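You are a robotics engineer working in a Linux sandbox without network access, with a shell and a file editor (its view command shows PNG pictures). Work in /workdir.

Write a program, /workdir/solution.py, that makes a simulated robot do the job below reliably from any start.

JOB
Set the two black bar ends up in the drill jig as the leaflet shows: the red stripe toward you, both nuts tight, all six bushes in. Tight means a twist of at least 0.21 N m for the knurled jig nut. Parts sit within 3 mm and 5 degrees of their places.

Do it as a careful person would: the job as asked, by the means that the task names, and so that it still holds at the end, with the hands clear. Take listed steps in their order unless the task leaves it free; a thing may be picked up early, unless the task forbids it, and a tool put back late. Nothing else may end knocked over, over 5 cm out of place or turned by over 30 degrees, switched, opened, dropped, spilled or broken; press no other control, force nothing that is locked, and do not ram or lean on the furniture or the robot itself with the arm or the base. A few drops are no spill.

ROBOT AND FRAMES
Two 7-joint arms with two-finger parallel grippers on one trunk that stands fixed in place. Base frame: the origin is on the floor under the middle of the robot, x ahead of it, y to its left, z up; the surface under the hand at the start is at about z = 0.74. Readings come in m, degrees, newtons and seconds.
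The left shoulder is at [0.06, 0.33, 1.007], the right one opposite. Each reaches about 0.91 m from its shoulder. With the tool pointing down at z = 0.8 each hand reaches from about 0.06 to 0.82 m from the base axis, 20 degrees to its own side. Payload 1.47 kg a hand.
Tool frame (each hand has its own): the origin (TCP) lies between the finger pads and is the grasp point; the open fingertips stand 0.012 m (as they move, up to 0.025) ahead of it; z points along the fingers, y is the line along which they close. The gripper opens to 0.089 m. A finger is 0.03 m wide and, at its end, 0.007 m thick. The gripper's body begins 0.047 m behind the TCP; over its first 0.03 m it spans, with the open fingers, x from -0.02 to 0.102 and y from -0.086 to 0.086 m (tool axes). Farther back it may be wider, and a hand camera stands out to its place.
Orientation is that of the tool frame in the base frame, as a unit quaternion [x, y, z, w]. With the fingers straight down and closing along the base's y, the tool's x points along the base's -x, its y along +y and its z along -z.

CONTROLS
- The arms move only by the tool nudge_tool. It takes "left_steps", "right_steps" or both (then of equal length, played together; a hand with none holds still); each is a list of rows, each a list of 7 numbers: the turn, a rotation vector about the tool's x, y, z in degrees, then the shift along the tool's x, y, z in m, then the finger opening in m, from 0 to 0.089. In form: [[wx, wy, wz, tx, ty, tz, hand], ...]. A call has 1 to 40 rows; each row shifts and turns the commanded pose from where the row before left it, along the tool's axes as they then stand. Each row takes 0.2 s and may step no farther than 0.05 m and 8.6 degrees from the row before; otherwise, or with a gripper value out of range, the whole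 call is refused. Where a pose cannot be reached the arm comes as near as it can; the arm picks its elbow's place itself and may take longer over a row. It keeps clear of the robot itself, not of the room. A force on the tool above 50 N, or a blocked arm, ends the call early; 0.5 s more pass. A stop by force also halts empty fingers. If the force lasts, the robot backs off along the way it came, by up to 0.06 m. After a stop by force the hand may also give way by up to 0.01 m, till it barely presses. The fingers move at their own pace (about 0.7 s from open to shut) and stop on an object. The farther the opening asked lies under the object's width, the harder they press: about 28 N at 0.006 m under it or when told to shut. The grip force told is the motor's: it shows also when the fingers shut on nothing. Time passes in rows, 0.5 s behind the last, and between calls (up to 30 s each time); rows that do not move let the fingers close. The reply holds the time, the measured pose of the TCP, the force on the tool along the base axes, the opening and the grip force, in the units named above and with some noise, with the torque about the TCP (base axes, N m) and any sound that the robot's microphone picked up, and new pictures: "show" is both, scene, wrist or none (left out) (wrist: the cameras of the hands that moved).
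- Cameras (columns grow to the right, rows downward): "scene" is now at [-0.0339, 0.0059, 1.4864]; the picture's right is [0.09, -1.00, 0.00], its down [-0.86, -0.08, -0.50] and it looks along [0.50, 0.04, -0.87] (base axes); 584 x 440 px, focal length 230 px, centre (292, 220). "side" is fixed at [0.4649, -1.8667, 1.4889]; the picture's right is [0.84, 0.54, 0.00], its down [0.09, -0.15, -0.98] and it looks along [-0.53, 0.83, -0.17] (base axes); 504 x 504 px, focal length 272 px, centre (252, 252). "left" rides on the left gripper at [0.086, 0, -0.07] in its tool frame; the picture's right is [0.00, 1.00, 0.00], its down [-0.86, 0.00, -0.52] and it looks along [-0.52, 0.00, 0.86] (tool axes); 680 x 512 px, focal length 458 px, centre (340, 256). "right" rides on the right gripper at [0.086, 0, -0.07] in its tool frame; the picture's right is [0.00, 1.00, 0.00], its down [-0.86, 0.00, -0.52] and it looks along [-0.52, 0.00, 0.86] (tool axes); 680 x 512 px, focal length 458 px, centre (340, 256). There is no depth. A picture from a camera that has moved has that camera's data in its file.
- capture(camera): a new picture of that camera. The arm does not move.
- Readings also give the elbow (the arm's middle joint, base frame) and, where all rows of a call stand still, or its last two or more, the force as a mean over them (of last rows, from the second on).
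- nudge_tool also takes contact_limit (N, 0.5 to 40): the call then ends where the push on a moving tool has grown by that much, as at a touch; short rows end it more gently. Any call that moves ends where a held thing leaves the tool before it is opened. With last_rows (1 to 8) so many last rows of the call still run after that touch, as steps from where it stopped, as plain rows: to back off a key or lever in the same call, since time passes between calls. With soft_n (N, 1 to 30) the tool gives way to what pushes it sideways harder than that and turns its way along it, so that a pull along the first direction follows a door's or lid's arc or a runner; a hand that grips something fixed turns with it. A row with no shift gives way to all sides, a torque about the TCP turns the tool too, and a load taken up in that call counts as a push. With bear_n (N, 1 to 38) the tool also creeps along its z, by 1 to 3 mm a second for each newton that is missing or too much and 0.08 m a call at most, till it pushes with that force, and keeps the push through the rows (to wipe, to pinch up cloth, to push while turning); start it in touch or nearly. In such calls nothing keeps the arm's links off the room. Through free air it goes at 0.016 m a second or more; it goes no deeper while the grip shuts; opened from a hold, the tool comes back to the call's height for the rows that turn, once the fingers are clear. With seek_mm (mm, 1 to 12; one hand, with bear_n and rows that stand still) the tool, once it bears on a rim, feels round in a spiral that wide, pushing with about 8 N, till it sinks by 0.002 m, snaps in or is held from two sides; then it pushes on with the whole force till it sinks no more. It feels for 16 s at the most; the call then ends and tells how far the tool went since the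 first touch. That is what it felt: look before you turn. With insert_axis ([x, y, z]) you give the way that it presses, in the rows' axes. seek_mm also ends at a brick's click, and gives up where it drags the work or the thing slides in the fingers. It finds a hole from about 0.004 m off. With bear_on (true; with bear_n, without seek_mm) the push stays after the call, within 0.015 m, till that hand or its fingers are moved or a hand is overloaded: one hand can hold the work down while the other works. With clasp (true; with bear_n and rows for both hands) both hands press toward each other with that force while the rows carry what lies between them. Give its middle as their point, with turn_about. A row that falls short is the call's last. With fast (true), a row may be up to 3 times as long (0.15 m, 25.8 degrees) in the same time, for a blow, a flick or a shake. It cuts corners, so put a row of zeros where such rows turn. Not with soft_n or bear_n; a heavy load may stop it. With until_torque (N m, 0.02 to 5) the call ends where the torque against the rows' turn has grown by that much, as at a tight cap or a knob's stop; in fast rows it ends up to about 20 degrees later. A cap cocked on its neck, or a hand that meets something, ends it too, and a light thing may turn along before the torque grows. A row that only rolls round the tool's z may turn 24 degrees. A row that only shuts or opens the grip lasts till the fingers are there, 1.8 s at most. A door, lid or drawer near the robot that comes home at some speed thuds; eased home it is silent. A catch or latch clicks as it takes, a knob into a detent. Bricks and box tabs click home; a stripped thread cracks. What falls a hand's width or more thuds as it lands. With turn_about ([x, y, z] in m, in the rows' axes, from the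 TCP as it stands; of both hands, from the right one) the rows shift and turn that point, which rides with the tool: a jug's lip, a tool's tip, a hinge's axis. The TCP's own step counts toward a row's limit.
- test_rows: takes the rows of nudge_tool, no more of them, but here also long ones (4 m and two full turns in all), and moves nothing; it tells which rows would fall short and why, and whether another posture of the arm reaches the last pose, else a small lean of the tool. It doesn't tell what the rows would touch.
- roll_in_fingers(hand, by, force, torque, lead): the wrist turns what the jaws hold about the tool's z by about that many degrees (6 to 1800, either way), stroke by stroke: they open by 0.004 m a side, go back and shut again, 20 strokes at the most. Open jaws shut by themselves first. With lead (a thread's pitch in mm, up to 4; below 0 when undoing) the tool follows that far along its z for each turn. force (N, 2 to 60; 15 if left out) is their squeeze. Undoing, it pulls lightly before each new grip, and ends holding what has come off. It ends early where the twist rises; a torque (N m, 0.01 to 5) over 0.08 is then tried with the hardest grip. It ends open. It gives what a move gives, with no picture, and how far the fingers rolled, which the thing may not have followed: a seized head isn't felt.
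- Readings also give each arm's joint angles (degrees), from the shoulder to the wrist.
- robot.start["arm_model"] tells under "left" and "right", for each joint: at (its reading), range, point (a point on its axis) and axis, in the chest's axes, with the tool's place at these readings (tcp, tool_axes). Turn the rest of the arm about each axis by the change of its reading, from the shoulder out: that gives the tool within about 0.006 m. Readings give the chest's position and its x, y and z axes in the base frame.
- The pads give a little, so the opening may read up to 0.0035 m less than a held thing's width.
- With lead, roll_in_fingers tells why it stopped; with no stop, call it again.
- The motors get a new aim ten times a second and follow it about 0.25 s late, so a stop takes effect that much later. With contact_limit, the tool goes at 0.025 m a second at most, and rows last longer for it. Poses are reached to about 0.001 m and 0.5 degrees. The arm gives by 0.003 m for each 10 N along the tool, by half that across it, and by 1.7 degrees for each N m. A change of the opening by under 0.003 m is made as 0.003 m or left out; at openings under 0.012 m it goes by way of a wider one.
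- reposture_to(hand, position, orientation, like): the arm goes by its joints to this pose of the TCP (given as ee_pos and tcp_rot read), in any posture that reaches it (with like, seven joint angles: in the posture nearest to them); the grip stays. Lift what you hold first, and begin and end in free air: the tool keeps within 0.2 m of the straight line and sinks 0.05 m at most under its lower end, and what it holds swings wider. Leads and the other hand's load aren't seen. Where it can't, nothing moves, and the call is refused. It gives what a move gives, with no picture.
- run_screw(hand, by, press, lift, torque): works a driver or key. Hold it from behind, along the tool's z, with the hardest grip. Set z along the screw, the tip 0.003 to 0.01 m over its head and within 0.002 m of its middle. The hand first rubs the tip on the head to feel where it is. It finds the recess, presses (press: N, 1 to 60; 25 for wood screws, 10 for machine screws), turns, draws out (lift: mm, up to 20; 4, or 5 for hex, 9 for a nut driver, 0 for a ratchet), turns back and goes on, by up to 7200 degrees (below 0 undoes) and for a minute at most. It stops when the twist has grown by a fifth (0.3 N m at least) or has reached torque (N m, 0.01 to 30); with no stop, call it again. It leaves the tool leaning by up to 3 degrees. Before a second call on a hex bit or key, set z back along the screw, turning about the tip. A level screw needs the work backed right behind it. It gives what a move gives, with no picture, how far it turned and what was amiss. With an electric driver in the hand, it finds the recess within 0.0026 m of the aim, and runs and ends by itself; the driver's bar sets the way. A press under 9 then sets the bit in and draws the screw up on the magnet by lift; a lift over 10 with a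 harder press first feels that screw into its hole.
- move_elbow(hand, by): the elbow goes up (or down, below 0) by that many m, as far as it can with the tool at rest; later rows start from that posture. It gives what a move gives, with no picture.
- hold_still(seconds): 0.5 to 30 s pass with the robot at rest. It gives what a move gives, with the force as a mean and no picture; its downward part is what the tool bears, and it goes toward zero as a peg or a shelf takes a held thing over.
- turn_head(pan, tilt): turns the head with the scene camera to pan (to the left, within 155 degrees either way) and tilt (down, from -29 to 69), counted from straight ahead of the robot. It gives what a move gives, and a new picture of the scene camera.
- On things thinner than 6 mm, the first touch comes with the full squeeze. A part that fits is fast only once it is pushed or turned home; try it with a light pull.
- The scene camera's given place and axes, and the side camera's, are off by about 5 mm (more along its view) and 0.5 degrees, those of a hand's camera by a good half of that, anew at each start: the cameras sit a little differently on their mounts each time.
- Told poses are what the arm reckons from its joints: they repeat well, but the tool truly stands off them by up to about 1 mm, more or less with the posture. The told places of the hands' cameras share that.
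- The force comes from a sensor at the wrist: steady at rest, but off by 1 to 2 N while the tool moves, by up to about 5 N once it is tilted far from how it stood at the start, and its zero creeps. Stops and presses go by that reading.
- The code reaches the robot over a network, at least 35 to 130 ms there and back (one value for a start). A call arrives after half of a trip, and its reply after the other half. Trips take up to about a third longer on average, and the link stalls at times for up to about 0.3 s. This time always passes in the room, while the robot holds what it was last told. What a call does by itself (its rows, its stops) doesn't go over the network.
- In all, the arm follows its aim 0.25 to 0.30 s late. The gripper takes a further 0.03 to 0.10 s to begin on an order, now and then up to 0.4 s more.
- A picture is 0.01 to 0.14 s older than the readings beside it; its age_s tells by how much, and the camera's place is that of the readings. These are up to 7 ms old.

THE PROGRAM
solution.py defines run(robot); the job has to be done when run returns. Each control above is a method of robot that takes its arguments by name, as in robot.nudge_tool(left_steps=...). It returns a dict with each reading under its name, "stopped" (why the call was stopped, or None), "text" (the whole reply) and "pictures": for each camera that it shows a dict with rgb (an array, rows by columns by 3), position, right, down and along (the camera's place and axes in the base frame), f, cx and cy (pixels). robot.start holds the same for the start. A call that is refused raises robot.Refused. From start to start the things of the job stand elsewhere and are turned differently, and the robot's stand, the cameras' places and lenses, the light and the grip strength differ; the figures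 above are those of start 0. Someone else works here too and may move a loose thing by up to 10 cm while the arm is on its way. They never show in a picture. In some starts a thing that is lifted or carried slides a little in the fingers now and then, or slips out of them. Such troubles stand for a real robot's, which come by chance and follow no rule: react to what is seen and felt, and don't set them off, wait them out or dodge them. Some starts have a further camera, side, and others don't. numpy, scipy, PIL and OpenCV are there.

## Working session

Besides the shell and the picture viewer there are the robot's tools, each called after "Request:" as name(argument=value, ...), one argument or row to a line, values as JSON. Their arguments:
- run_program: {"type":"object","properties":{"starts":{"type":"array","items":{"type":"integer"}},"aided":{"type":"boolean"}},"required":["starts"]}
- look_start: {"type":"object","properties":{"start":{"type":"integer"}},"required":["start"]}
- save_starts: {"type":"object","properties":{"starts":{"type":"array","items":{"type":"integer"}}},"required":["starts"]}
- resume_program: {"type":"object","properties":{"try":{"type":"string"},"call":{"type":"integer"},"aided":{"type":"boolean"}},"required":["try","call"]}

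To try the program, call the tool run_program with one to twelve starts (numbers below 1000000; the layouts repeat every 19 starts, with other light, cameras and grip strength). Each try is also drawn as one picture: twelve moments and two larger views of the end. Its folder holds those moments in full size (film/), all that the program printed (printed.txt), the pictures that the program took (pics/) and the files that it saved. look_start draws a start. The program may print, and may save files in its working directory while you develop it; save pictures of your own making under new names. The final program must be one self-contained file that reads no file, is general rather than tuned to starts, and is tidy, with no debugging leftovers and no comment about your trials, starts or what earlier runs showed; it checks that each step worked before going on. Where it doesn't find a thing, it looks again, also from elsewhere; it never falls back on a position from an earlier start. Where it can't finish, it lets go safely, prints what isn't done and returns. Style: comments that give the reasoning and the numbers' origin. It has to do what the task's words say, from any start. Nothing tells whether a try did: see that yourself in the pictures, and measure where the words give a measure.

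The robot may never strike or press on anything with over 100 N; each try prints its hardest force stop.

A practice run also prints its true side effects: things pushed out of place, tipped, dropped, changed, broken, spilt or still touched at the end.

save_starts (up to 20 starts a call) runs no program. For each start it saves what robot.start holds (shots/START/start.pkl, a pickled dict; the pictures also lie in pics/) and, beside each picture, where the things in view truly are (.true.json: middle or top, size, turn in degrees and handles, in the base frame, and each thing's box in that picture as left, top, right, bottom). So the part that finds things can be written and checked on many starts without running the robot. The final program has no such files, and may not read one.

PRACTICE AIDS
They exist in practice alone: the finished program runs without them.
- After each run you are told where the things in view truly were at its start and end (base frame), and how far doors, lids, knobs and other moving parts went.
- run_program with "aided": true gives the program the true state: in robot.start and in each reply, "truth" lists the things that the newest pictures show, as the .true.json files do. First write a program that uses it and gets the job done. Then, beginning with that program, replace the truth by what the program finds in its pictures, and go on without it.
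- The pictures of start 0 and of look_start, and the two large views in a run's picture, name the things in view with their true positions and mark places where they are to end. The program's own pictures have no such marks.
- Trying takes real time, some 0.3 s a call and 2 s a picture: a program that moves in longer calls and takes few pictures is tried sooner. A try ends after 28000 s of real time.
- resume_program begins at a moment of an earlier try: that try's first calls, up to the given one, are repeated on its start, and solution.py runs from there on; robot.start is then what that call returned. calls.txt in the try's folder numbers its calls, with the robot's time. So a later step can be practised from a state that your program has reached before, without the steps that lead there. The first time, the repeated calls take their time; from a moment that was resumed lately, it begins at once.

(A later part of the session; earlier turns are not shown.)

```bash
cd /workdir && cat src/p0_head.py src/p1_arm.py src/p2_shapes.py
```

```text
"""Sets two black bar ends up in the drill jig, in the order of the leaflet.

Everything is found with the two hand cameras: colour gives a part's rough
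place, and its edges, fitted to a model of its shape, give the exact one.
Lengths are in metres and poses are 4 x 4 matrices in the base frame.  The
parts' and the gripper's sizes were measured in close pictures of them.
"""
from dataclasses import dataclass
from functools import cache, cached_property

import cv2
import numpy as np
from scipy.spatial import ConvexHull, cKDTree
from scipy.spatial.transform import Rotation
from scipy.stats.qmc import Halton

MM = 0.001
BENCH = 0.74                # height of the bench top
HANDS = ("left", "right")
UP = np.array([0.0, 0.0, 1.0])


class Trouble(Exception):
    """A step didn't work; the text says what was seen or felt."""


# --------------------------------------------------------------------- poses

def pose(x=0.0, y=0.0, z=0.0, yaw=0.0, pitch=0.0, roll=0.0):
    """A shift, and turns in degrees about z, then the new y, then the new x."""
    out = np.eye(4)
    out[:3, :3] = Rotation.from_euler("ZYX", [yaw, pitch, roll], degrees=True).as_matrix()
    out[:3, 3] = x, y, z
    return out


def tool_pose(x, y, z, yaw=0.0, lean=0.0):
    """Fingers down, the camera facing along yaw; lean lowers the camera's look."""
    return pose(x, y, z, yaw, lean) @ np.diag([-1.0, 1.0, -1.0, 1.0])


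def shifted(frame, shift):
    out = frame.copy()
    out[:3, 3] += shift
    return out


def at_height(frame, z):
    return shifted(frame, UP * (z - frame[2, 3]))


def apply(frame, points):
    return points @ frame[:3, :3].T + frame[:3, 3]


def inverse(frame):
    return np.linalg.inv(frame)


def yaw_of(frame):
    return np.degrees(np.arctan2(frame[1, 0], frame[0, 0]))


def turn_between(first, second):
    """The turn from one pose to another, in degrees about the first one's axes."""
    return Rotation.from_matrix(first[:3, :3].T @ second[:3, :3]).as_rotvec(degrees=True)


def distance(first, second):
    return np.linalg.norm(first[:3, 3] - second[:3, 3])


def unit(vectors):
    return vectors / np.maximum(np.linalg.norm(vectors, axis=-1, keepdims=True), 1e-12)
# ---------------------------------------------------------------------- arms

def tip_length(opening):
    """How far the fingertips stand ahead of the TCP: they swing on 55 mm links."""
    return np.sqrt(0.055 ** 2 - (opening / 2 - 0.009) ** 2) - 0.030


def hand_balls(opening):
    """Balls (x, y, z, radius in the tool frame) that enclose the hand."""
    half, tip = opening / 2, tip_length(opening)
    balls = [(-0.042, 0, -0.100, 0.028), (0.088, 0, -0.075, 0.024)]     # back box, camera
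    for side in (1, -1):
        balls += [(0, side * (half + 0.004), tip - 0.014, 0.017),       # finger
                  (0, side * (half + 0.026), tip - 0.068, 0.025),       # knuckle
                  (0, side * 0.022, -0.075, 0.036), (0, side * 0.012, -0.125, 0.043)]
    return np.array(balls)


class Arm:
    """One arm's kinematics, for many postures at a time (angles in radians)."""

    # The third joint's angle sets where the elbow is; these are the ones tried.
    SWIVELS = np.radians([0, 20, -20, 40, -40, 60, -60, 80, -80])

    def __init__(self, start, hand):
        model = start["arm_model"][hand]
        chest, origin = np.array(start["chest axes"]).T, np.array(start["chest position"])
        self.zero = np.radians(model["at"])
        self.limits = np.radians(model["range"])
        self.points = np.array(model["point"]) @ chest.T + origin
        self.axes = unit(np.array(model["axis"]) @ chest.T)
        self.shoulder = self.points[1]
        self.tool = np.eye(4)
        self.tool[:3, :3] = Rotation.from_matrix(chest @ np.array(model["tool_axes"]).T).as_matrix()
        self.tool[:3, 3] = chest @ model["tcp"] + origin

    def forward(self, angles):
        """The tool's poses, and a point on and the direction of each joint's axis."""
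        frames = np.tile(np.eye(4), (len(angles), 1, 1))
        points, axes = [], []
        for joint, (point, axis) in enumerate(zip(self.points, self.axes)):
            points.append(frames[:, :3, :3] @ point + frames[:, :3, 3])
            axes.append(frames[:, :3, :3] @ axis)
            cross = np.cross(np.eye(3), axis)
            by = (angles[:, joint] - self.zero[joint])[:, None, None]
            step = np.tile(np.eye(4), (len(angles), 1, 1))
            step[:, :3, :3] += np.sin(by) * cross + (1 - np.cos(by)) * (cross @ cross)
            step[:, :3, 3] = point - step[:, :3, :3] @ point
            frames = frames @ step
        return frames @ self.tool, np.stack(points, 1), np.stack(axes, 1)

    def postures(self, goals):
        """Angles [goal, swivel, joint] that reach the goals, and which of them do."""
        shape = (len(goals), len(self.SWIVELS))
        goals = np.repeat(np.array(goals), shape[1], axis=0)
        away = goals[:, :2, 3] - self.shoulder[:2]
        angles = np.tile(np.radians([0.0, 15, 0, 100, 0, 65, 0]), (len(goals), 1))
        angles[:, 2] = np.tile(self.SWIVELS, shape[0])
        angles[:, 0] = self.axes[0, 2] * np.arctan2(away[:, 1], away[:, 0]) - angles[:, 2]
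        for count in range(30):
            tools, points, axes = self.forward(angles)
            turn = Rotation.from_matrix(goals[:, :3, :3] @ tools[:, :3, :3].transpose(0, 2, 1))
            miss = np.hstack([goals[:, :3, 3] - tools[:, :3, 3], 0.3 * turn.as_rotvec()])
            if count == 0:              # the wrist alone takes up the yaw
                angles[:, 6] = (turn.as_rotvec() * axes[:, 6]).sum(1)
                continue
            moves = np.concatenate([np.cross(axes, tools[:, None, :3, 3] - points), 0.3 * axes], 2)
            moves[:, 2] = 0
            square = moves.transpose(0, 2, 1) @ moves + 1e-4 * np.eye(6)
            step = (moves @ np.linalg.solve(square, miss[..., None]))[..., 0]
            angles += step * np.minimum(1, 0.4 / (np.abs(step).max(1, keepdims=True) + 1e-12))
        angles = (angles + np.pi) % (2 * np.pi) - np.pi
        # Stay 3 degrees off the stops, so that fine moves remain possible, and
        # keep the elbow bent: near the stretched arm (under 30 degrees) it is clumsy.
        spare = np.minimum(angles - self.limits[:, 0], self.limits[:, 1] - angles).min(1)
        good = (np.abs(miss).max(1) < 2e-4) & (spare > np.radians(3)) & (angles[:, 3] > np.radians(30))
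        return angles.reshape(*shape, 7), good.reshape(shape)

    def balls(self, angles, carried):
        """Centres [posture, ball, 3] and radii of the arm and of balls on the tool."""
        tools, points, axes = self.forward(angles)
        shoulder, upper, elbow, wrist, flange = (points[:, i] for i in (1, 2, 3, 4, 6))
        along = axes[:, 4] * np.sign(((wrist - elbow) * axes[:, 4]).sum(1))[:, None]
        corner = wrist - 0.3425 * along             # where the forearm's axis begins
        head = flange - 0.097 * tools[:, :3, 2]     # the top of the last joint
        # The links bulge out sideways at the joints, each to one side of the arm.
        links = [(shoulder, 0.09), (0.7 * shoulder + 0.3 * upper + 0.06 * axes[:, 1], 0.065),
                 (0.3 * shoulder + 0.7 * upper, 0.06), (elbow - 0.03 * axes[:, 3], 0.06),
                 (elbow + 0.07 * axes[:, 3], 0.06), (corner + 0.06 * axes[:, 3], 0.06),
                 (corner + 0.09 * along, 0.065), (corner + 0.18 * along, 0.055),
                 (wrist - 0.07 * along - 0.055 * axes[:, 5], 0.055),
                 (wrist - 0.06 * axes[:, 5], 0.055), (wrist + 0.012 * axes[:, 5], 0.052),
                 (head + 0.008 * axes[:, 5], 0.052), (flange - 0.03 * tools[:, :3, 2], 0.046)]
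        on_tool = carried[:, :3] @ tools[:, :3, :3].transpose(0, 2, 1) + tools[:, None, :3, 3]
        centres = np.concatenate([np.stack([c for c, _ in links], 1), on_tool], 1)
        return centres, np.concatenate([[r for _, r in links], carried[:, 3]])
# -------------------------------------------------------------------- shapes

class Shape:
    """A rigid thing, given in mm: convex solids, and the edges that show in pictures."""

    def __init__(self):
        self.solids, self.rods = [], []
        self.points, self.tangents = np.zeros((0, 3)), np.zeros((0, 3))

    def solid(self, corners):
        corners = np.array(corners, float) * MM
        self.solids.append((corners, np.unique(ConvexHull(corners).equations.round(7), axis=0)))
        return self

    def box(self, xs, ys, zs):
        return self.solid([(x, y, z) for x in xs for y in ys for z in zs])

    def rod(self, start, end, radius, outline=True):
        """A cylinder; its outline is an edge that depends on where it is seen from."""
        start, end = np.array(start, float), np.array(end, float)
        ring = radius * self._circle(end - start, 20)
        if outline:
            self.rods.append((start * MM, end * MM, radius * MM))
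        return self.solid(np.vstack([start + ring, end + ring]))

    def post(self, low, high, radius, outline=True):
        return self.rod((0, 0, low), (0, 0, high), radius, outline)

    def rim(self, centre, radius, axis=UP):
        """A round edge."""
        ring = self._circle(np.array(axis, float), int(16 + 2.5 * radius))
        return self._edge((centre + radius * ring) * MM, np.cross(unit(np.array(axis, float)), ring))

    def line(self, *corners):
        """Straight edges from corner to corner."""
        corners = np.array(corners, float)
        for start, end in zip(corners, corners[1:]):
            count = int(2 * np.sqrt(np.linalg.norm(end - start)))
            points = start + np.outer((np.arange(count) + 1) / (count + 1), end - start)
            self._edge(points * MM, np.tile(unit(end - start), (count, 1)))
        return self

    def rectangle(self, xs, ys, z):
        return self.line(*[(xs[i], ys[j], z) for i, j in ((0, 0), (1, 0), (1, 1), (0, 1), (0, 0))])

    def _edge(self, points, tangents):
        self.points = np.vstack([self.points, points])
        self.tangents = np.vstack([self.tangents, tangents])
        return self

    @staticmethod
    def _circle(axis, count):
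        first = unit(np.cross(axis, (0.0, 1.0, 0.0)))
        angles = np.linspace(0, 2 * np.pi, count, endpoint=False)
        return np.outer(np.cos(angles), first) + np.outer(np.sin(angles), np.cross(unit(axis), first))

    def outside(self, points):
        """How far points lie outside of the solids (less than that off a corner; below 0 inside)."""
        return np.min([(points @ planes[:, :3].T + planes[:, 3]).max(-1) for _, planes in self.solids], axis=0)

    @cached_property
    def corners(self):
        return np.vstack([corners for corners, _ in self.solids])

    @cached_property
    def skin(self):
        """Points about 2.5 mm apart all over the solids, to keep the fingers clear of."""
        points = []
        for corners, _ in self.solids:
            for a, b, c in corners[ConvexHull(corners).simplices]:
                count = int(max(np.linalg.norm(v) for v in (b - a, c - a, c - b)) / (2.5 * MM)) + 2
                u, v = (grid.ravel() for grid in np.meshgrid(*[np.linspace(0, 1, count)] * 2))
                inside = u + v < 1.001
                points.append(a + np.outer(u[inside], b - a) + np.outer(v[inside], c - a))
        points = np.vstack(points)
        return points[np.unique((points / (2 * MM)).round(), axis=0, return_index=True)[1]]

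    @cached_property
    def probes(self):
        """Points spread inside of the solids, and points spread 4 to 9 mm round them."""
        low, high = self.corners.min(0) - 9 * MM, self.corners.max(0) + 9 * MM
        points = low + (high - low) * Halton(3, scramble=False).random(6000)
        outside = self.outside(points)
        return points[outside < -1.2 * MM][:90], points[(outside > 4 * MM) & (outside < 9 * MM)][:160]

    def edges(self, eye):
        """Points on the edges that are seen from eye, and the edges' directions there."""
        points, tangents = [self.points], [self.tangents]
        for start, end, radius in self.rods:
            axis = unit(end - start)
            toward = eye - start - axis * ((eye - start) @ axis)
            slant = radius / np.linalg.norm(toward)
            if slant < 0.5:             # else it is seen end on
                count = int(2 * np.sqrt(np.linalg.norm(end - start) / MM))
                spine = start + np.outer((np.arange(count) + 1) / (count + 1), end - start)
                beside = np.sqrt(1 - slant ** 2) * np.cross(axis, unit(toward))
                points += [spine + radius * (slant * unit(toward) + side * beside) for side in (1, -1)]
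                tangents += [np.tile(axis, (2 * count, 1))]
        points, tangents = np.vstack(points), np.vstack(tangents)
        seen = ~self.hides(points, eye, -0.25 * MM)
        return points[seen], tangents[seen]

    def hides(self, points, eye, grown):
        """Which lines of sight, from the points to eye, pass through the solids."""
        hidden = np.zeros(len(points), bool)
        for _, planes in self.solids:
            outside = points @ planes[:, :3].T + planes[:, 3] - grown
            rate = (eye - points) @ planes[:, :3].T
            cross = -outside / np.where(np.abs(rate) < 1e-12, 1e-12, rate)
            enter = np.where(rate < 0, cross, 0).max(1)
            leave = np.where(rate >= 0, cross, 1).min(1)
            hidden |= np.maximum(enter, 0) < np.minimum(leave, 1)
        return hidden


class Thing:
    """A shape, and where it is."""

    def __init__(self, shape, frame):
        self.shape, self.frame = shape, frame

    @property
    def skin(self):
        return apply(self.frame, self.shape.skin)

    def hides(self, points, eye, grown):
        back = inverse(self.frame)
        return self.shape.hides(apply(back, points), apply(back, eye), grown)


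def finger_shape(opening):
    """The fingers and their links, in the tool frame."""
    half, tip = opening / 2 / MM, tip_length(opening) / MM
    shape = Shape()
    for side in (1, -1):
        shape.box((-16, 16), (side * half, side * (half + 7)), (tip - 42, tip))
        shape.box((-8, 8), (side * half, side * (half + 13)), (tip - 42, tip - 10))
        shape.solid([(x, side * (half + y), tip - z) for x in (-15, 15)
                     for y, z in ((0, 38), (17, 38), (50, 62), (40, 80), (-8, 70))])
    return shape


@cache
def hand_shape(opening):
    """The fingers with the gripper's body and the camera."""
    return (finger_shape(opening).box((-30, 30), (-53, 53), (-130, -47))
            .box((-57, -30), (-30, 30), (-118, -80)).box((30, 105), (-14, 14), (-110, -58)))


# The jig's frame lies in the middle of the base's top, x away from the robot.
# A part's frame lies in the middle of its underside.
JIG_TOP = BENCH + 20 * MM
HOLE_X, POCKET_X, LANE_Y = -37.5, 14.5, 35      # spigot hole and saddle pocket of a bar end
STUD_Y, STUD_TOP = 82, 71                       # the studs stand beside the pockets
BLOCK_TOP = BENCH + 21 * MM


def jig_shape():
    shape = Shape().box((-62.5, 62.5), (-100, 100), (-20, 0)).rectangle((-62.5, 62.5), (-100, 100), 0)
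    for side in (1, -1):
        lane, stud = side * LANE_Y, side * STUD_Y
        shape.rim((HOLE_X, lane, 0), 6.2)
        shape.rectangle((POCKET_X - 15.5, POCKET_X + 15.5), (lane - 22.5, lane + 22.5), 0)
        shape.rod((POCKET_X, stud, 0), (POCKET_X, stud, STUD_TOP - 1), 4)
        shape.rim((POCKET_X, stud, STUD_TOP), 3)
    return shape


def plate_shape():
    shape = Shape().box((-28, 28), (-97, 97), (0, 12)).rectangle((-28, 28), (-97, 97), 12)
    shape.line((-28, -20, 12), (-18, -20, 12), (-18, 20, 12), (-28, 20, 12))    # the red stripe
    for side in (1, -1):
        shape.rim((0, side * STUD_Y, 12), 4.5)
        for x, radius in ((-18, 6.2), (0, 5.2), (18, 4.2)):
            shape.rim((x, side * LANE_Y, 12), radius)
    return shape


def saddle_shape():
    """The groove runs along x."""
    shape = Shape()
    for side in (1, -1):
        section = [(0, 0), (side * 22, 0), (side * 22, 28), (side * 13.8, 28), (0, 13.8)]
        shape.solid([(x, y, z) for x in (-15, 15) for y, z in section])
        for x in (-15, 15):
            shape.line(*[(x, y, z) for y, z in section])
        for y, z in section[1:4]:
            shape.line((-15, y, z), (15, y, z))
    return shape


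def bar_shape():
    """The frame lies under the clamp ring; the tube runs along x and bends up by 40 degrees."""
    shape = Shape().post(0, 24, 16.3).rim((0, 0, 24), 16.1).rim((0, 0, 24), 12)
    shape.box((-28, -15), (-8, 8), (3, 21))                                     # the clamp's lugs
    knee, rise = np.array([98.2, 0, 12.5]), np.array([0.76, 0, 0.65])
    shape.rod((17, 0, 12.5), knee - (12, 0, 0), 11).rod(knee + 10 * rise, knee + 44 * rise, 11)
    shape.rod(knee - (12, 0, 0), knee + 10 * rise, 10.5, outline=False)
    return shape.rim(knee + 45.4 * rise, 9.8, rise)


def ring_shape(low, high, radius, face, bore):
    """A bored cylinder; face and bore are the radii of its flat ends, inside the chamfers."""
    shape = Shape().post(low, high, radius)
    return shape.rim((0, 0, high), face).rim((0, 0, high), bore).rim((0, 0, low), face).rim((0, 0, low), bore)


def nut_shape():
    return ring_shape(5, 17, 14.7, 14, 5).post(0, 5, 10, outline=False)


def bush_shape(radius, bore):
    """A head 12 mm tall on a pin that is 2 mm less in radius."""
    return ring_shape(10, 22, radius, radius - 0.3, bore).post(0, 10, radius - 2).rim((0, 0, 0), radius - 2.3)


def spigot_shape():
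    shape = Shape().post(0, 15, 6).post(15, 25.5, 15).post(25.5, 46, 11).post(46, 48, 9, outline=False)
    return shape.rim((0, 0, 48), 9).rim((0, 0, 25.5), 14.8)


JIG = jig_shape()
BLOCK = Shape().box((-18, 18), (-220, 220), (-21, 0)).rectangle((-18, 18), (-220, 220), 0)
STRIPE = Shape().box((-28, -18), (-20, 20), (11, 12))       # in the plate's frame
```

```bash
cd /workdir && cat src/p3_view.py src/p4_fit.py
```

```text
# ------------------------------------------------------------------ pictures

class Camera:
    """What is learnt about a hand's camera in the course of the job."""

    def __init__(self):
        self.mount = np.eye(4)      # its true pose in the frame that the robot tells for it
        self.wood = None            # the bench's colour in it


class View:
    """One picture of a hand's camera."""

    def __init__(self, picture, camera, tool, opening):
        self.camera, self.tool = camera, tool
        self.fingers = Thing(finger_shape(opening), tool)
        self.rgb = cv2.GaussianBlur(np.asarray(picture["rgb"], np.float32), (0, 0), 0.7)
        self.focal = picture["f"]
        self.centre = np.array([picture["cx"], picture["cy"]]) - 0.5    # of pixel centres
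        self.told = np.eye(4)
        axes = np.array([picture[name] for name in ("right", "down", "along")]).T
        self.told[:3, :3] = Rotation.from_matrix(axes).as_matrix()
        self.told[:3, 3] = picture["position"]

    @property
    def frame(self):
        return self.told @ self.camera.mount

    @property
    def eye(self):
        return self.frame[:3, 3]

    def project(self, points):
        """Pixels (column, row) and depths of points."""
        frame = self.frame
        local = (points - frame[:3, 3]) @ frame[:3, :3]
        depth = np.maximum(local[..., 2], 1e-3)
        return local[..., :2] / depth[..., None] * self.focal + self.centre, depth

    def ground(self, pixels, z):
        """Where the lines of sight through pixels meet the height z."""
        flat = (np.asarray(pixels, float) - self.centre) / self.focal
        rays = np.concatenate([flat, np.ones_like(flat[..., :1])], -1) @ self.frame[:3, :3].T
        return self.eye + rays * (z - self.eye[2]) / rays[..., 2:]

    def inside(self, pixels, border=3):
        return ((pixels >= border) & (pixels < np.array(self.rgb.shape[1::-1]) - 1 - border)).all(-1)

    def on_map(self, mask, z):
        """For each cell of the map, at the height z, how far it lies in a mask (0 to 1)."""
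        frame = self.frame
        lens = np.array([[self.focal, 0, self.centre[0]], [0, self.focal, self.centre[1]], [0, 0, 1]])
        plane = np.array([(0, CELL, 0), (CELL, 0, 0), MAP[0, 0] + UP * z - frame[:3, 3]]).T
        return cv2.warpPerspective(mask.astype(np.float32), lens @ frame[:3, :3].T @ plane, MAP.shape[1::-1],
                                   flags=cv2.INTER_LINEAR | cv2.WARP_INVERSE_MAP)

    def covered(self, things, grown=0):
        """The pixels that things cover."""
        mask = np.zeros(self.rgb.shape[:2], np.uint8)
        for thing in things:
            for corners, _ in thing.shape.solids:
                pixels = np.clip(self.project(apply(thing.frame, corners))[0], -2000, 2000)
                cv2.fillConvexPoly(mask, cv2.convexHull((pixels * 16).round().astype(np.int32)), 1, shift=4)
        return grow(mask, grown)

    @cached_property
    def clear(self):
        """The pixels that the hand's own fingers leave free (12 px: the mount may be off)."""
        return ~self.covered([self.fingers], 12)

    @cached_property
    def colour(self):
        """Per pixel log(R/G), log(G/B) and log brightness, less those of the bench.

        The two ratios stay the same in a shadow, and the bench takes out the
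        camera's colour cast.  The bench is the commonest colour that is brownish.
        """
        logs = np.log(cv2.GaussianBlur(self.rgb, (0, 0), 0.7) + 3)
        colour = np.dstack([logs[..., 0] - logs[..., 1], logs[..., 1] - logs[..., 2], logs.mean(2)])
        if self.camera.wood is None:
            free = colour[self.clear]
            counts, reds, yellows = np.histogram2d(free[:, 0], free[:, 1], 50, [[0.03, 0.53], [0.13, 0.63]])
            i, j = np.unravel_index(cv2.GaussianBlur(counts, (0, 0), 1.5).argmax(), counts.shape)
            wood = (np.abs(free[:, :2] - (reds[i], yellows[j])) < 0.05).all(1)
            self.camera.wood = np.median(free[wood], axis=0)
        return colour - self.camera.wood

    def mask(self, name):
        """The pixels of a colour.  The bench's own grain stays within 0.06 in both ratios."""
        red, yellow, bright = np.moveaxis(self.colour, 2, 0)
        grey = (yellow < -0.085) & (red > -0.26) & (red < 0.1)
        masks = {"any": lambda: True,
                 "bench": lambda: (np.abs(red) < 0.085) & (np.abs(yellow) < 0.085),
                 "green": lambda: red < -0.26,                          # the jig's base: -0.45
                 "red": lambda: (red > 0.3) & (yellow < 0.3),           # not orange or brass
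                 "brass": lambda: (yellow > 0.35) & (red < 0.5),
                 "beech": lambda: (yellow > 0.045) & (yellow < 0.25) & (np.abs(red) < 0.12),
                 "black": lambda: grey & (bright < 0.3),                # its gloss gets that bright
                 "metal": lambda: grey & (bright > -0.4)}               # and its shaded sides that dark
        return masks[name]() & self.clear


def grow(mask, by):
    """A mask grown by some pixels, or shrunk if that is negative."""
    disc = cv2.getStructuringElement(cv2.MORPH_ELLIPSE, (2 * abs(by) + 1,) * 2)
    return (cv2.dilate if by > 0 else cv2.erode)(mask.astype(np.uint8), disc) > 0


def blobs(mask, least):
    """The connected pieces of a mask that have at least so many pixels, the largest first."""
    count, labels, stats, _ = cv2.connectedComponentsWithStats(mask.astype(np.uint8))
    order = 1 + np.argsort(-stats[1:, cv2.CC_STAT_AREA])
    return [labels == i for i in order if stats[i, cv2.CC_STAT_AREA] >= least]


# A map of the bench, with a cell every 2 mm, over all that the arms can reach.
CELL = 2 * MM
MAP = np.stack(np.meshgrid(np.arange(0.1, 0.9, CELL), np.arange(-0.5, 0.7, CELL), [0.0],
                           indexing="ij"), -1)[:, :, 0]


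def chart(views, name, z):
    """The cells of the map that have a colour in any of the views, at the height z."""
    return np.any([view.on_map(view.mask(name), z) > 0.5 for view in views], axis=0)
# ------------------------------------------------------------------- fitting

def visible_edges(view, thing, others):
    """The points of a thing's edges that the picture shows, and the edges' directions."""
    points, tangents = thing.shape.edges(apply(inverse(thing.frame), view.eye))
    points, tangents = apply(thing.frame, points), tangents @ thing.frame[:3, :3].T
    seen = view.inside(view.project(points)[0])
    points, tangents = points[seen], tangents[seen]
    # Edges just beside something nearer would be mixed up with its outline.
    nearer = points + 3 * MM * unit(view.eye - points)
    seen = ~view.fingers.hides(points, view.eye, 0.5 * MM)
    for other in others:
        if other is not thing:
            seen &= ~other.hides(nearer, view.eye, 0.7 * MM)
    return points[seen], tangents[seen]


def match_edges(view, points, tangents, reach):
    """Looks across each edge, reach pixels to either side, for a step in colour.

    Gives the direction across, how far off the step lies, and whether there is one.
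    """
    pixels = view.project(points)[0]
    along = unit(view.project(points + 0.1 * MM * tangents)[0] - pixels)
    across = along[:, ::-1] * (-1, 1)
    steps = np.arange(-reach - 1, reach + 1.01, 0.5)
    profile = 0
    for aside in (-1, 0, 1):
        line = ((pixels + aside * along)[:, None] + across[:, None] * steps[:, None]).astype(np.float32)
        profile += cv2.remap(view.rgb, line[..., 0], line[..., 1], cv2.INTER_CUBIC,
                             borderMode=cv2.BORDER_REPLICATE) / 3
    slope = np.linalg.norm(profile[:, 2:] - profile[:, :-2], axis=2)
    before, here, after, steps = slope[:, :-2], slope[:, 1:-1], slope[:, 2:], steps[2:-2]
    # The pictures' grain gives slopes of up to 3 grey levels a pixel.
    peaks = (here >= before) & (here >= after) & (here > 3)
    best = np.where(peaks, np.sqrt(here) * np.exp(-(steps / reach) ** 2), 0).argmax(1)
    before, here, after = (values[np.arange(len(best)), best] for values in (before, here, after))
    offset = steps[best] + 0.25 * (before - after) / np.minimum(before - 2 * here + after, -1e-6)
    return across, np.clip(offset, -reach, reach), peaks.any(1)


def twist(amounts):
    """A pose from a shift and a rotation vector."""
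    out = shifted(np.eye(4), amounts[:3])
    out[:3, :3] = Rotation.from_rotvec(amounts[3:]).as_matrix()
    return out


def fit(thing, views, slack, others=(), pivot=None, reach=6, calibrate=False):
    """Moves a thing till its edges lie on those in the pictures; gives the share that do.

    slack tells how far off it may be along and about the axes of pivot (its
    own, if none is given), in mm and degrees.  With calibrate the mount of
    the pictures' camera is fitted too: it is off by some 3 mm and 0.3 degrees.
    """
    first, pivot = thing.frame, thing.frame if pivot is None else pivot
    units = np.repeat([MM, np.radians(1)], 3)
    spread = np.maximum(np.concatenate([slack * units, np.repeat([3, 0.3], 3) * units * calibrate]), 1e-9)
    camera, mount = views[0].camera, views[0].camera.mount
    amounts, share = np.zeros(12), 0.0
    for width in np.maximum(np.round(reach * 0.7 ** np.arange(8)), 2):
        rates, offsets, count = [], [], 0
        for view in views:
            points, tangents = visible_edges(view, thing, others)
            if len(points) == 0:
                continue
            across, offset, found = match_edges(view, points, tangents, width)
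            pixels, depth = view.project(points)
            inward = -(across * (pixels - view.centre)).sum(1, keepdims=True)
            pull = (np.hstack([across * view.focal, inward]) / depth[:, None]) @ view.frame[:3, :3].T
            rate = [sign * part @ frame[:3, :3]
                    for sign, frame in ((1, pivot @ twist(amounts[:6])), (-1, view.frame))
                    for part in (pull, np.cross(points - frame[:3, 3], pull))]
            rates.append(np.hstack(rate)[found] * spread)
            offsets.append(offset[found])
            count += len(points)
        if count < 12:
            return 0.0
        rates, offsets = np.vstack(rates), np.concatenate(offsets)
        step = np.zeros(12)
        for _ in range(4):              # least squares that give way to stray matches
            weights = 1 / (1 + ((offsets - rates @ step) / (width / 4)) ** 2)
            step = np.linalg.solve((rates.T * weights) @ rates + np.eye(12),
                                   (rates.T * weights) @ offsets - amounts / spread)
        amounts += step * spread
        share = np.sum(np.abs(offsets - rates @ step) < 0.8) / count
        thing.frame = pivot @ twist(amounts[:6]) @ inverse(pivot) @ first
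        if calibrate:
            camera.mount = mount @ twist(amounts[6:])
    return share


def search(shape, colour, stances, views, known, area):
    """Places in an area of the map where a shape's outline fits a patch of colour, the best first.

    stances are poses that it may have, at any place but all at one height.  The
    pictures are laid on the map at that height; what known things cover there
    counts neither for nor against.
    """
    middles = [apply(stance, (shape.corners.min(0) + shape.corners.max(0)) / 2) for stance in stances]
    z = middles[0][2]
    half = int(np.linalg.norm(np.ptp(shape.corners, axis=0)) / 2 / CELL) + 12
    free = [view.clear & ~view.covered(known, 2) for view in views]
    seen = np.array([view.on_map(mask, z) for view, mask in zip(views, free)])
    hits = np.array([view.on_map(mask & view.mask(colour), z) for view, mask in zip(views, free)])
    evidence = np.pad(2 * hits - seen, ((0, 0), (half, half), (half, half)))
    least = 0.3 * ConvexHull(apply(stances[0], shape.corners)[:, :2]).volume / CELL ** 2
    places = []
    for blob in blobs((hits.max(0) > 0.5) & area, least):
        left, top, width, height = cv2.boundingRect(blob.astype(np.uint8))
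        centre = MAP[blob].mean(0) + UP * z
        shown = seen[:, blob].mean(1)
        best = (0.0, None)
        for stance, middle in zip(stances, middles):
            scores = np.zeros((height, width))
            for index in np.flatnonzero(shown > 0.1):
                eye = views[index].eye - centre
                outline = np.zeros((2 * half + 1,) * 2, np.uint8)
                for corners, _ in shape.solids:
                    rays = apply(stance, corners) - middle - eye
                    cells = (eye - rays * eye[2] / rays[:, 2:])[:, 1::-1] / CELL + half
                    cv2.fillConvexPoly(outline, cv2.convexHull((cells * 16).round().astype(np.int32)), 1, shift=4)
                inside, around = grow(outline, -1), grow(outline, 3) > outline
                pattern = (inside / inside.sum() - around / around.sum()).astype(np.float32)
                window = evidence[index, top:top + height + 2 * half, left:left + width + 2 * half]
                scores += cv2.matchTemplate(window, pattern, cv2.TM_CCORR) / 2 / max(shown.sum(), 1)
            if scores.max() > best[0]:
                row, column = np.unravel_index(scores.argmax(), scores.shape)
                best = scores.max(), shifted(stance, MAP[top + row, left + column] - middle * (1, 1, 0))
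        places.append(best)
    return [frame for score, frame in sorted(places, key=lambda place: -place[0]) if score > 0.25]


def agreement(thing, colour, views, known):
    """The share of a colour within a thing's outline, less its share just outside."""
    counts = np.zeros((2, 2))
    for view in views:
        outline = view.covered([thing])
        free = view.clear & ~view.covered([other for other in known if other is not thing], 2)
        mask = view.mask(colour)
        for row, region in enumerate((grow(outline, -1) & free, grow(outline, 6) & ~grow(outline, 2) & free)):
            counts[row] += np.sum(mask & region), np.sum(region)
    inside, around = counts[:, 0] / np.maximum(counts[:, 1], 30)
    return inside - around
```

```bash
cd /workdir && cat src/p5_rig.py src/p6_parts.py
```

```text
# ---------------------------------------------------------------- the robot

OPEN = 0.089
OVER_ALL = JIG_TOP + (STUD_TOP + 8) * MM    # nothing on the bench but the leaflets is as tall


class Room:
    """What the arms have to keep off: the wall on the left, and the leaflets."""

    def __init__(self, views):
        # The wall stands 20 mm beyond the bench's left edge.
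        bench = blobs(grow(grow(chart(views, "bench", BENCH), -2), 2), 1)[0]
        self.edge = np.percentile(np.where(bench, MAP[..., 1], -1).max(1)[bench.any(1)], 90)
        self.wall = self.edge + 20 * MM
        self.leaflets = cKDTree(np.zeros((0, 3)))
        self.area = None

    def survey(self, views):
        """Finds the part of the bench where things may lie, and the leaflets behind it."""
        bench = blobs(grow(grow(chart(views, "bench", BENCH), -2), 2), 1)[0]
        # In places the floor before the bench has its colour, too.
        front = np.percentile(np.where(bench, MAP[..., 0], 9).min(0)[bench.any(0)], 65)
        top = chart(views, "any", BENCH) & (MAP[..., 0] > front) & (MAP[..., 1] < self.edge - 0.005)
        # The leaflets are all that is over 60 mm wide behind the jig.
        jig = MAP[blobs(chart(views, "green", JIG_TOP), 1)[0]].mean(0)
        covered = top & ~bench & (MAP[..., 0] > jig[0] + 0.085)
        wide = covered & grow(cv2.morphologyEx(covered.astype(np.uint8), cv2.MORPH_OPEN, np.ones((31, 31))), 6)
        self.area = grow(top & ~np.maximum.accumulate(wide), -7)
        # They are 265 mm tall and lean back by 20 degrees.
        columns = np.flatnonzero(wide.any(0))[::2]
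        foot = MAP[wide.argmax(0)[columns], columns] + UP * BENCH
        slope = np.outer(np.arange(0, 0.27, 0.005), (np.tan(np.radians(20)), 0, 1))
        self.leaflets = cKDTree((foot[:, None] + slope).reshape(-1, 3))

    def gaps(self, centres, radii):
        """How far balls are from the wall and the leaflets."""
        near = self.leaflets.query(centres, distance_upper_bound=0.15)[0]
        return np.minimum(self.wall - centres[..., 1], near) - radii


class Hand:
    """One arm with its gripper and camera.  The two hands share the newest readings."""

    def __init__(self, robot, name, readings):
        self.robot, self.name, self.readings = robot, name, readings
        self.arm, self.camera = Arm(robot.start, name), Camera()
        self.side = 1 if name == "left" else -1
        self.opening = OPEN             # as last asked for
        self.load = np.zeros((0, 4))    # balls round what it carries, in the tool frame
        self.room = self.other = None
        self.at_work = True             # if not, plans count on the other arm's making way
        # Out of the other arm's way: the left hand goes up, since the wall is beside it.
        self.berth = tool_pose(0.30, 0.30, 1.3, 180) if name == "left" else tool_pose(0.30, -0.42, 1.15, 60)
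        self.parked = self.arm.postures([self.berth])[0][:, 0]

    def read(self, what):
        return np.array(self.readings[f"{self.name}_{what}"])

    @property
    def tool(self):
        out = shifted(np.eye(4), self.read("ee_pos"))
        out[:3, :3] = Rotation.from_quat(self.read("tcp_rot")).as_matrix()
        return out

    @property
    def angles(self):
        return np.radians(self.read("joint angles"))

    def call(self, control, **arguments):
        reply = getattr(self.robot, control)(**arguments)
        self.readings.update(reply)
        return reply

    def nudge(self, rows, **options):
        rows = [[float(value) for value in (*row, self.opening)] for row in rows]
        return self.call("nudge_tool", **{f"{self.name}_steps": rows}, **options)

    def move(self, goal, step=0.025, **options):
        """Goes straight to a pose, by so much a row; tells why it was stopped, if it was."""
        here = self.tool
        turn, shift = turn_between(here, goal), goal[:3, 3] - here[:3, 3]
        count = int(np.clip(np.ceil(max(np.linalg.norm(shift) / step, np.linalg.norm(turn) / 8)), 1, 40))
        turned = Rotation.from_rotvec(np.outer(np.arange(count) / count, turn), degrees=True)
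        rows = [(*turn / count, *shift / count @ here[:3, :3] @ axes) for axes in turned.as_matrix()]
        return self.nudge(rows, **options)["stopped"]

    def settle(self, goal):
        """Corrects what the joints' friction (some 0.5 mm at the tool) has left of a move."""
        for _ in range(4):
            if distance(self.tool, goal) < 0.25 * MM and np.abs(turn_between(self.tool, goal)).max() < 0.2:
                return
            self.move(goal)

    def set_fingers(self, opening):
        self.opening = float(np.clip(opening, 0, OPEN))
        self.nudge(np.zeros((2, 6)))
        return float(self.read("width"))

    def view(self, reply):
        return View(reply["pictures"][self.name], self.camera, self.tool, float(self.read("width")))

    def look(self):
        """Takes a picture once the arm has come to rest."""
        return self.view(self.nudge(np.zeros((1, 6)), show="wrist"))

    # Longer ways are gone by the joints, since only so the elbow's place can be chosen.

    def balls(self, angles, opening=None):
        return self.arm.balls(angles, np.vstack([hand_balls(opening or self.read("width")), self.load]))

    def gaps(self, angles, opening=None):
        """For each posture, how far the arm is from the room and the other arm, and its lowest point."""
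        centres, radii = self.balls(angles, opening)
        others, their_radii = self.other.balls(self.other.angles[None] if self.at_work else self.other.parked)
        apart = np.linalg.norm(centres[:, :, None] - others[0], axis=3) - their_radii
        gaps = np.minimum(self.room.gaps(centres, radii), apart.min(2) - radii - 0.02)
        return gaps, (centres[..., 2] - radii).min(1)

    def rate(self, goals, opening=None):
        """The postures [goal, swivel] for the goals, and their costs (infinite: of no use)."""
        angles, good = self.arm.postures(goals)
        gaps = self.gaps(angles[good], opening)[0]
        limits = self.arm.limits
        spare = np.minimum(angles[good] - limits[:, 0], limits[:, 1] - angles[good]).min(1)
        # The elbow (the first eight balls) may end 25 mm from where it is meant to.
        cramped = np.exp(-gaps.min(1) / 0.015) + np.exp(-gaps[:, 1:8].min(1) / 0.04)
        costs = np.full(good.shape, np.inf)
        costs[good] = np.where(gaps.min(1) < 0, np.inf, 4 * cramped + 4 * np.exp(-spare / 0.2)
                               + 0.5 * np.abs(angles[good][:, 2]))
        return angles, costs

    def passable(self, stops):
        """Whether the way through some postures keeps 15 mm off everything, or as far as its ends do."""
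        stops = [self.angles, *stops]
        gaps, lowest = self.gaps(np.vstack([np.linspace(a, b, 25) for a, b in zip(stops, stops[1:])]))
        gaps = gaps.min(1)
        return gaps.min() > min(0.017, gaps[0], gaps[-1]) - 0.002 and lowest.min() > min(OVER_ALL, lowest[0] - MM)

    def travel(self, goal, *later):
        """Goes to a pose, in a posture that also suits the poses that are to follow."""
        angles, costs = self.rate([goal, *later])
        costs = costs.max(0) + 0.2 * np.abs(angles[0] - self.angles)[:, :6].sum(1)
        ends = [angles[0, i] for i in np.argsort(costs)[:3] if np.isfinite(costs[i])]
        hubs, hub_costs = self.rate([tool_pose(0.38, self.side * 0.17, 1.05)])
        hubs = hubs[0, np.isfinite(hub_costs[0])]
        for end in ends:
            detours = [[np.append(hub[:6], roll), end] for hub in hubs
                       for roll in ((self.angles[6] + end[6]) / 2, self.angles[6], end[6])]
            for stops in [[end]] + detours:
                if self.passable(stops) and all(self._reposture(stop) for stop in stops):
                    return
        raise Trouble(f"the {self.name} arm finds no clear way to {goal[:3, 3].round(3)}")

    def _reposture(self, angles):
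        goal = self.arm.forward(angles[None])[0][0]
        try:
            reply = self.call("reposture_to", hand=self.name, position=goal[:3, 3].tolist(),
                              orientation=Rotation.from_matrix(goal[:3, :3]).as_quat().tolist(),
                              like=np.degrees(angles).tolist())
        except self.robot.Refused:
            return False
        if reply["stopped"]:
            raise Trouble(f"the {self.name} arm was stopped on its way: {reply['stopped']}")
        return True

    def park(self):
        self.travel(self.berth)
        self.at_work, self.other.at_work = False, True
# ----------------------------------------------------------------- the parts

@dataclass
class Grip:
    """A way to hold a part: the width between the pads, and the tool in the part's frame."""
    width: float
    tool: np.ndarray
    cost: float

    @property
    def wide(self):
        """The opening on the way there and back: 3.5 mm to spare on either side."""
        return self.width + 7 * MM


def grips(width, tips, yaws=(0,), x=0, y=0, cost=0):
    """Grips from above, with the fingertips so far over the part's underside (mm)."""
    z = tips * MM + tip_length(width * MM)
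    return [Grip(width * MM, tool_pose(x * MM, y * MM, z, yaw), cost) for yaw in yaws]


@dataclass(eq=False)
class Kind:
    name: str
    shape: Shape
    colour: str
    repeats: int        # it is the same after every so many degrees about its z
    grips: list
    depth: float        # mm from where it enters its seat to where it is home
    pitch: float = 0.0  # how it lies on the bench

    @property
    def turns(self):
        return [pose(yaw=yaw) for yaw in range(0, 360, self.repeats)]

    def stances(self, z=BENCH):
        return [pose(z=z, yaw=yaw, pitch=self.pitch) for yaw in range(0, self.repeats, 4 if self.repeats > ROUND else ROUND)]


ROUND = 15              # a round part is tried from every 15 degrees
SPIGOT = Kind("spigot", spigot_shape(), "metal", ROUND, grips(22, 30), 15)
# In its pocket a saddle can be held only by its ends: beside it stands a stud.
SADDLE = Kind("saddle", saddle_shape(), "metal", 180, grips(30, 11, [90]) + grips(44, 22, cost=5), 6)
# Held by the ring, a bar end is put on the spigot most exactly.
BAR = Kind("bar end", bar_shape(), "black", 360,
           grips(32.6, 6, (0, 180)) + grips(22, 5, (0, 180), x=60, cost=5), 22.5, pitch=1.3)
SLEEVE = Kind("sleeve", ring_shape(0, 34.5, 10, 9.8, 4.3), "red", ROUND, grips(20, 22), STUD_TOP)
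PLATE = Kind("bridge plate", plate_shape(), "metal", 360,
             [grip for y in (0, 10, -10, 20, -20, 30, -30) for grip in grips(56, 3, (90, -90), y=y, cost=abs(y) / 10)],
             STUD_TOP - 34.5)
WASHER = Kind("washer", ring_shape(0, 5, 11.5, 11.3, 5), "metal", ROUND, grips(23, 1), STUD_TOP - 46.5)
NUT = Kind("nut", nut_shape(), "black", ROUND, grips(29.5, 6), STUD_TOP - 51.5)
SMALL = Kind("small bush", bush_shape(6, 2.6), "metal", ROUND, grips(12, 13), 10)
MIDDLE = Kind("middle bush", bush_shape(7, 3.1), "black", ROUND, grips(14, 13), 10)
LARGE = Kind("large bush", bush_shape(8, 4.2), "brass", ROUND, grips(16, 13), 10)

# What stands in the parts block: how far from its middle, either way, and how high over its top (mm).
IN_BLOCK = {SPIGOT: (150, -15), WASHER: (205, 9), SMALL: (100, -10), MIDDLE: (60, -10), LARGE: (20, -10)}

# The leaflet's steps: each part's place in the jig's frame (mm), on the left side.
# The bushes go in from the smallest up, so that the fingers pass their neighbours.
STEPS = [(SPIGOT, (HOLE_X, LANE_Y, -15)), (SADDLE, (POCKET_X, LANE_Y, -6)), (BAR, (HOLE_X, LANE_Y, 10.5)),
         (SLEEVE, (POCKET_X, STUD_Y, 0)), (PLATE, (POCKET_X, 0, 34.5)), (WASHER, (POCKET_X, STUD_Y, 46.5)),
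         (NUT, (POCKET_X, STUD_Y, 51.5)), (SMALL, (POCKET_X + 18, LANE_Y, 36.5)),
         (MIDDLE, (POCKET_X, LANE_Y, 36.5)), (LARGE, (POCKET_X - 18, LANE_Y, 36.5))]


class Part(Thing):
    def __init__(self, kind, frame):
        super().__init__(kind.shape, frame)
        self.kind = kind
        self.seat = None                # its pose in the jig's frame, once it is there

    def __str__(self):
        return self.kind.name


def find(kind, views, known, area, stances=None):
    """The best match for a kind of part among what isn't known yet, or None.

    The share of edges met times the agreement in colour is 0.4 to 1 for a true
    part, and 0.25 at most for what only resembles one.
    """
    best = (0.3, None)
    for frame in search(kind.shape, kind.colour, stances or kind.stances(), views, known, area)[:4]:
        part = Part(kind, frame)
        if kind is PLATE:               # only the stripe tells its front from its back
            part.frame = max((frame, frame @ pose(yaw=180)),
                             key=lambda turned: agreement(Thing(STRIPE, turned), "red", views, []))
        score = fit(part, views, (3, 3, 0.5, 0, 0, 4), known) * agreement(part, kind.colour, views, known)
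        if score > best[0]:
            best = score, part
    return best[1]


def strays(views, known, area):
    """Points in whatever else stands on the bench (nothing there is over 75 mm tall)."""
    plain = [view.mask("bench") & ~view.mask("beech") for view in views]
    other = [grow(grow(view.clear & ~bench & ~view.covered(known, 4), -3), 3) for view, bench in zip(views, plain)]
    points, standing = [], area
    for z in BENCH + np.arange(2, 76, 4) * MM:
        standing = standing & np.any([view.on_map(mask, z) > 0.5 for view, mask in zip(views, other)], axis=0)
        standing &= np.all([view.on_map(grow(grow(mask, -4), 4), z) < 0.5 for view, mask in zip(views, plain)], axis=0)
        points.append(MAP[standing] + UP * z)
    return np.vstack(points)
```

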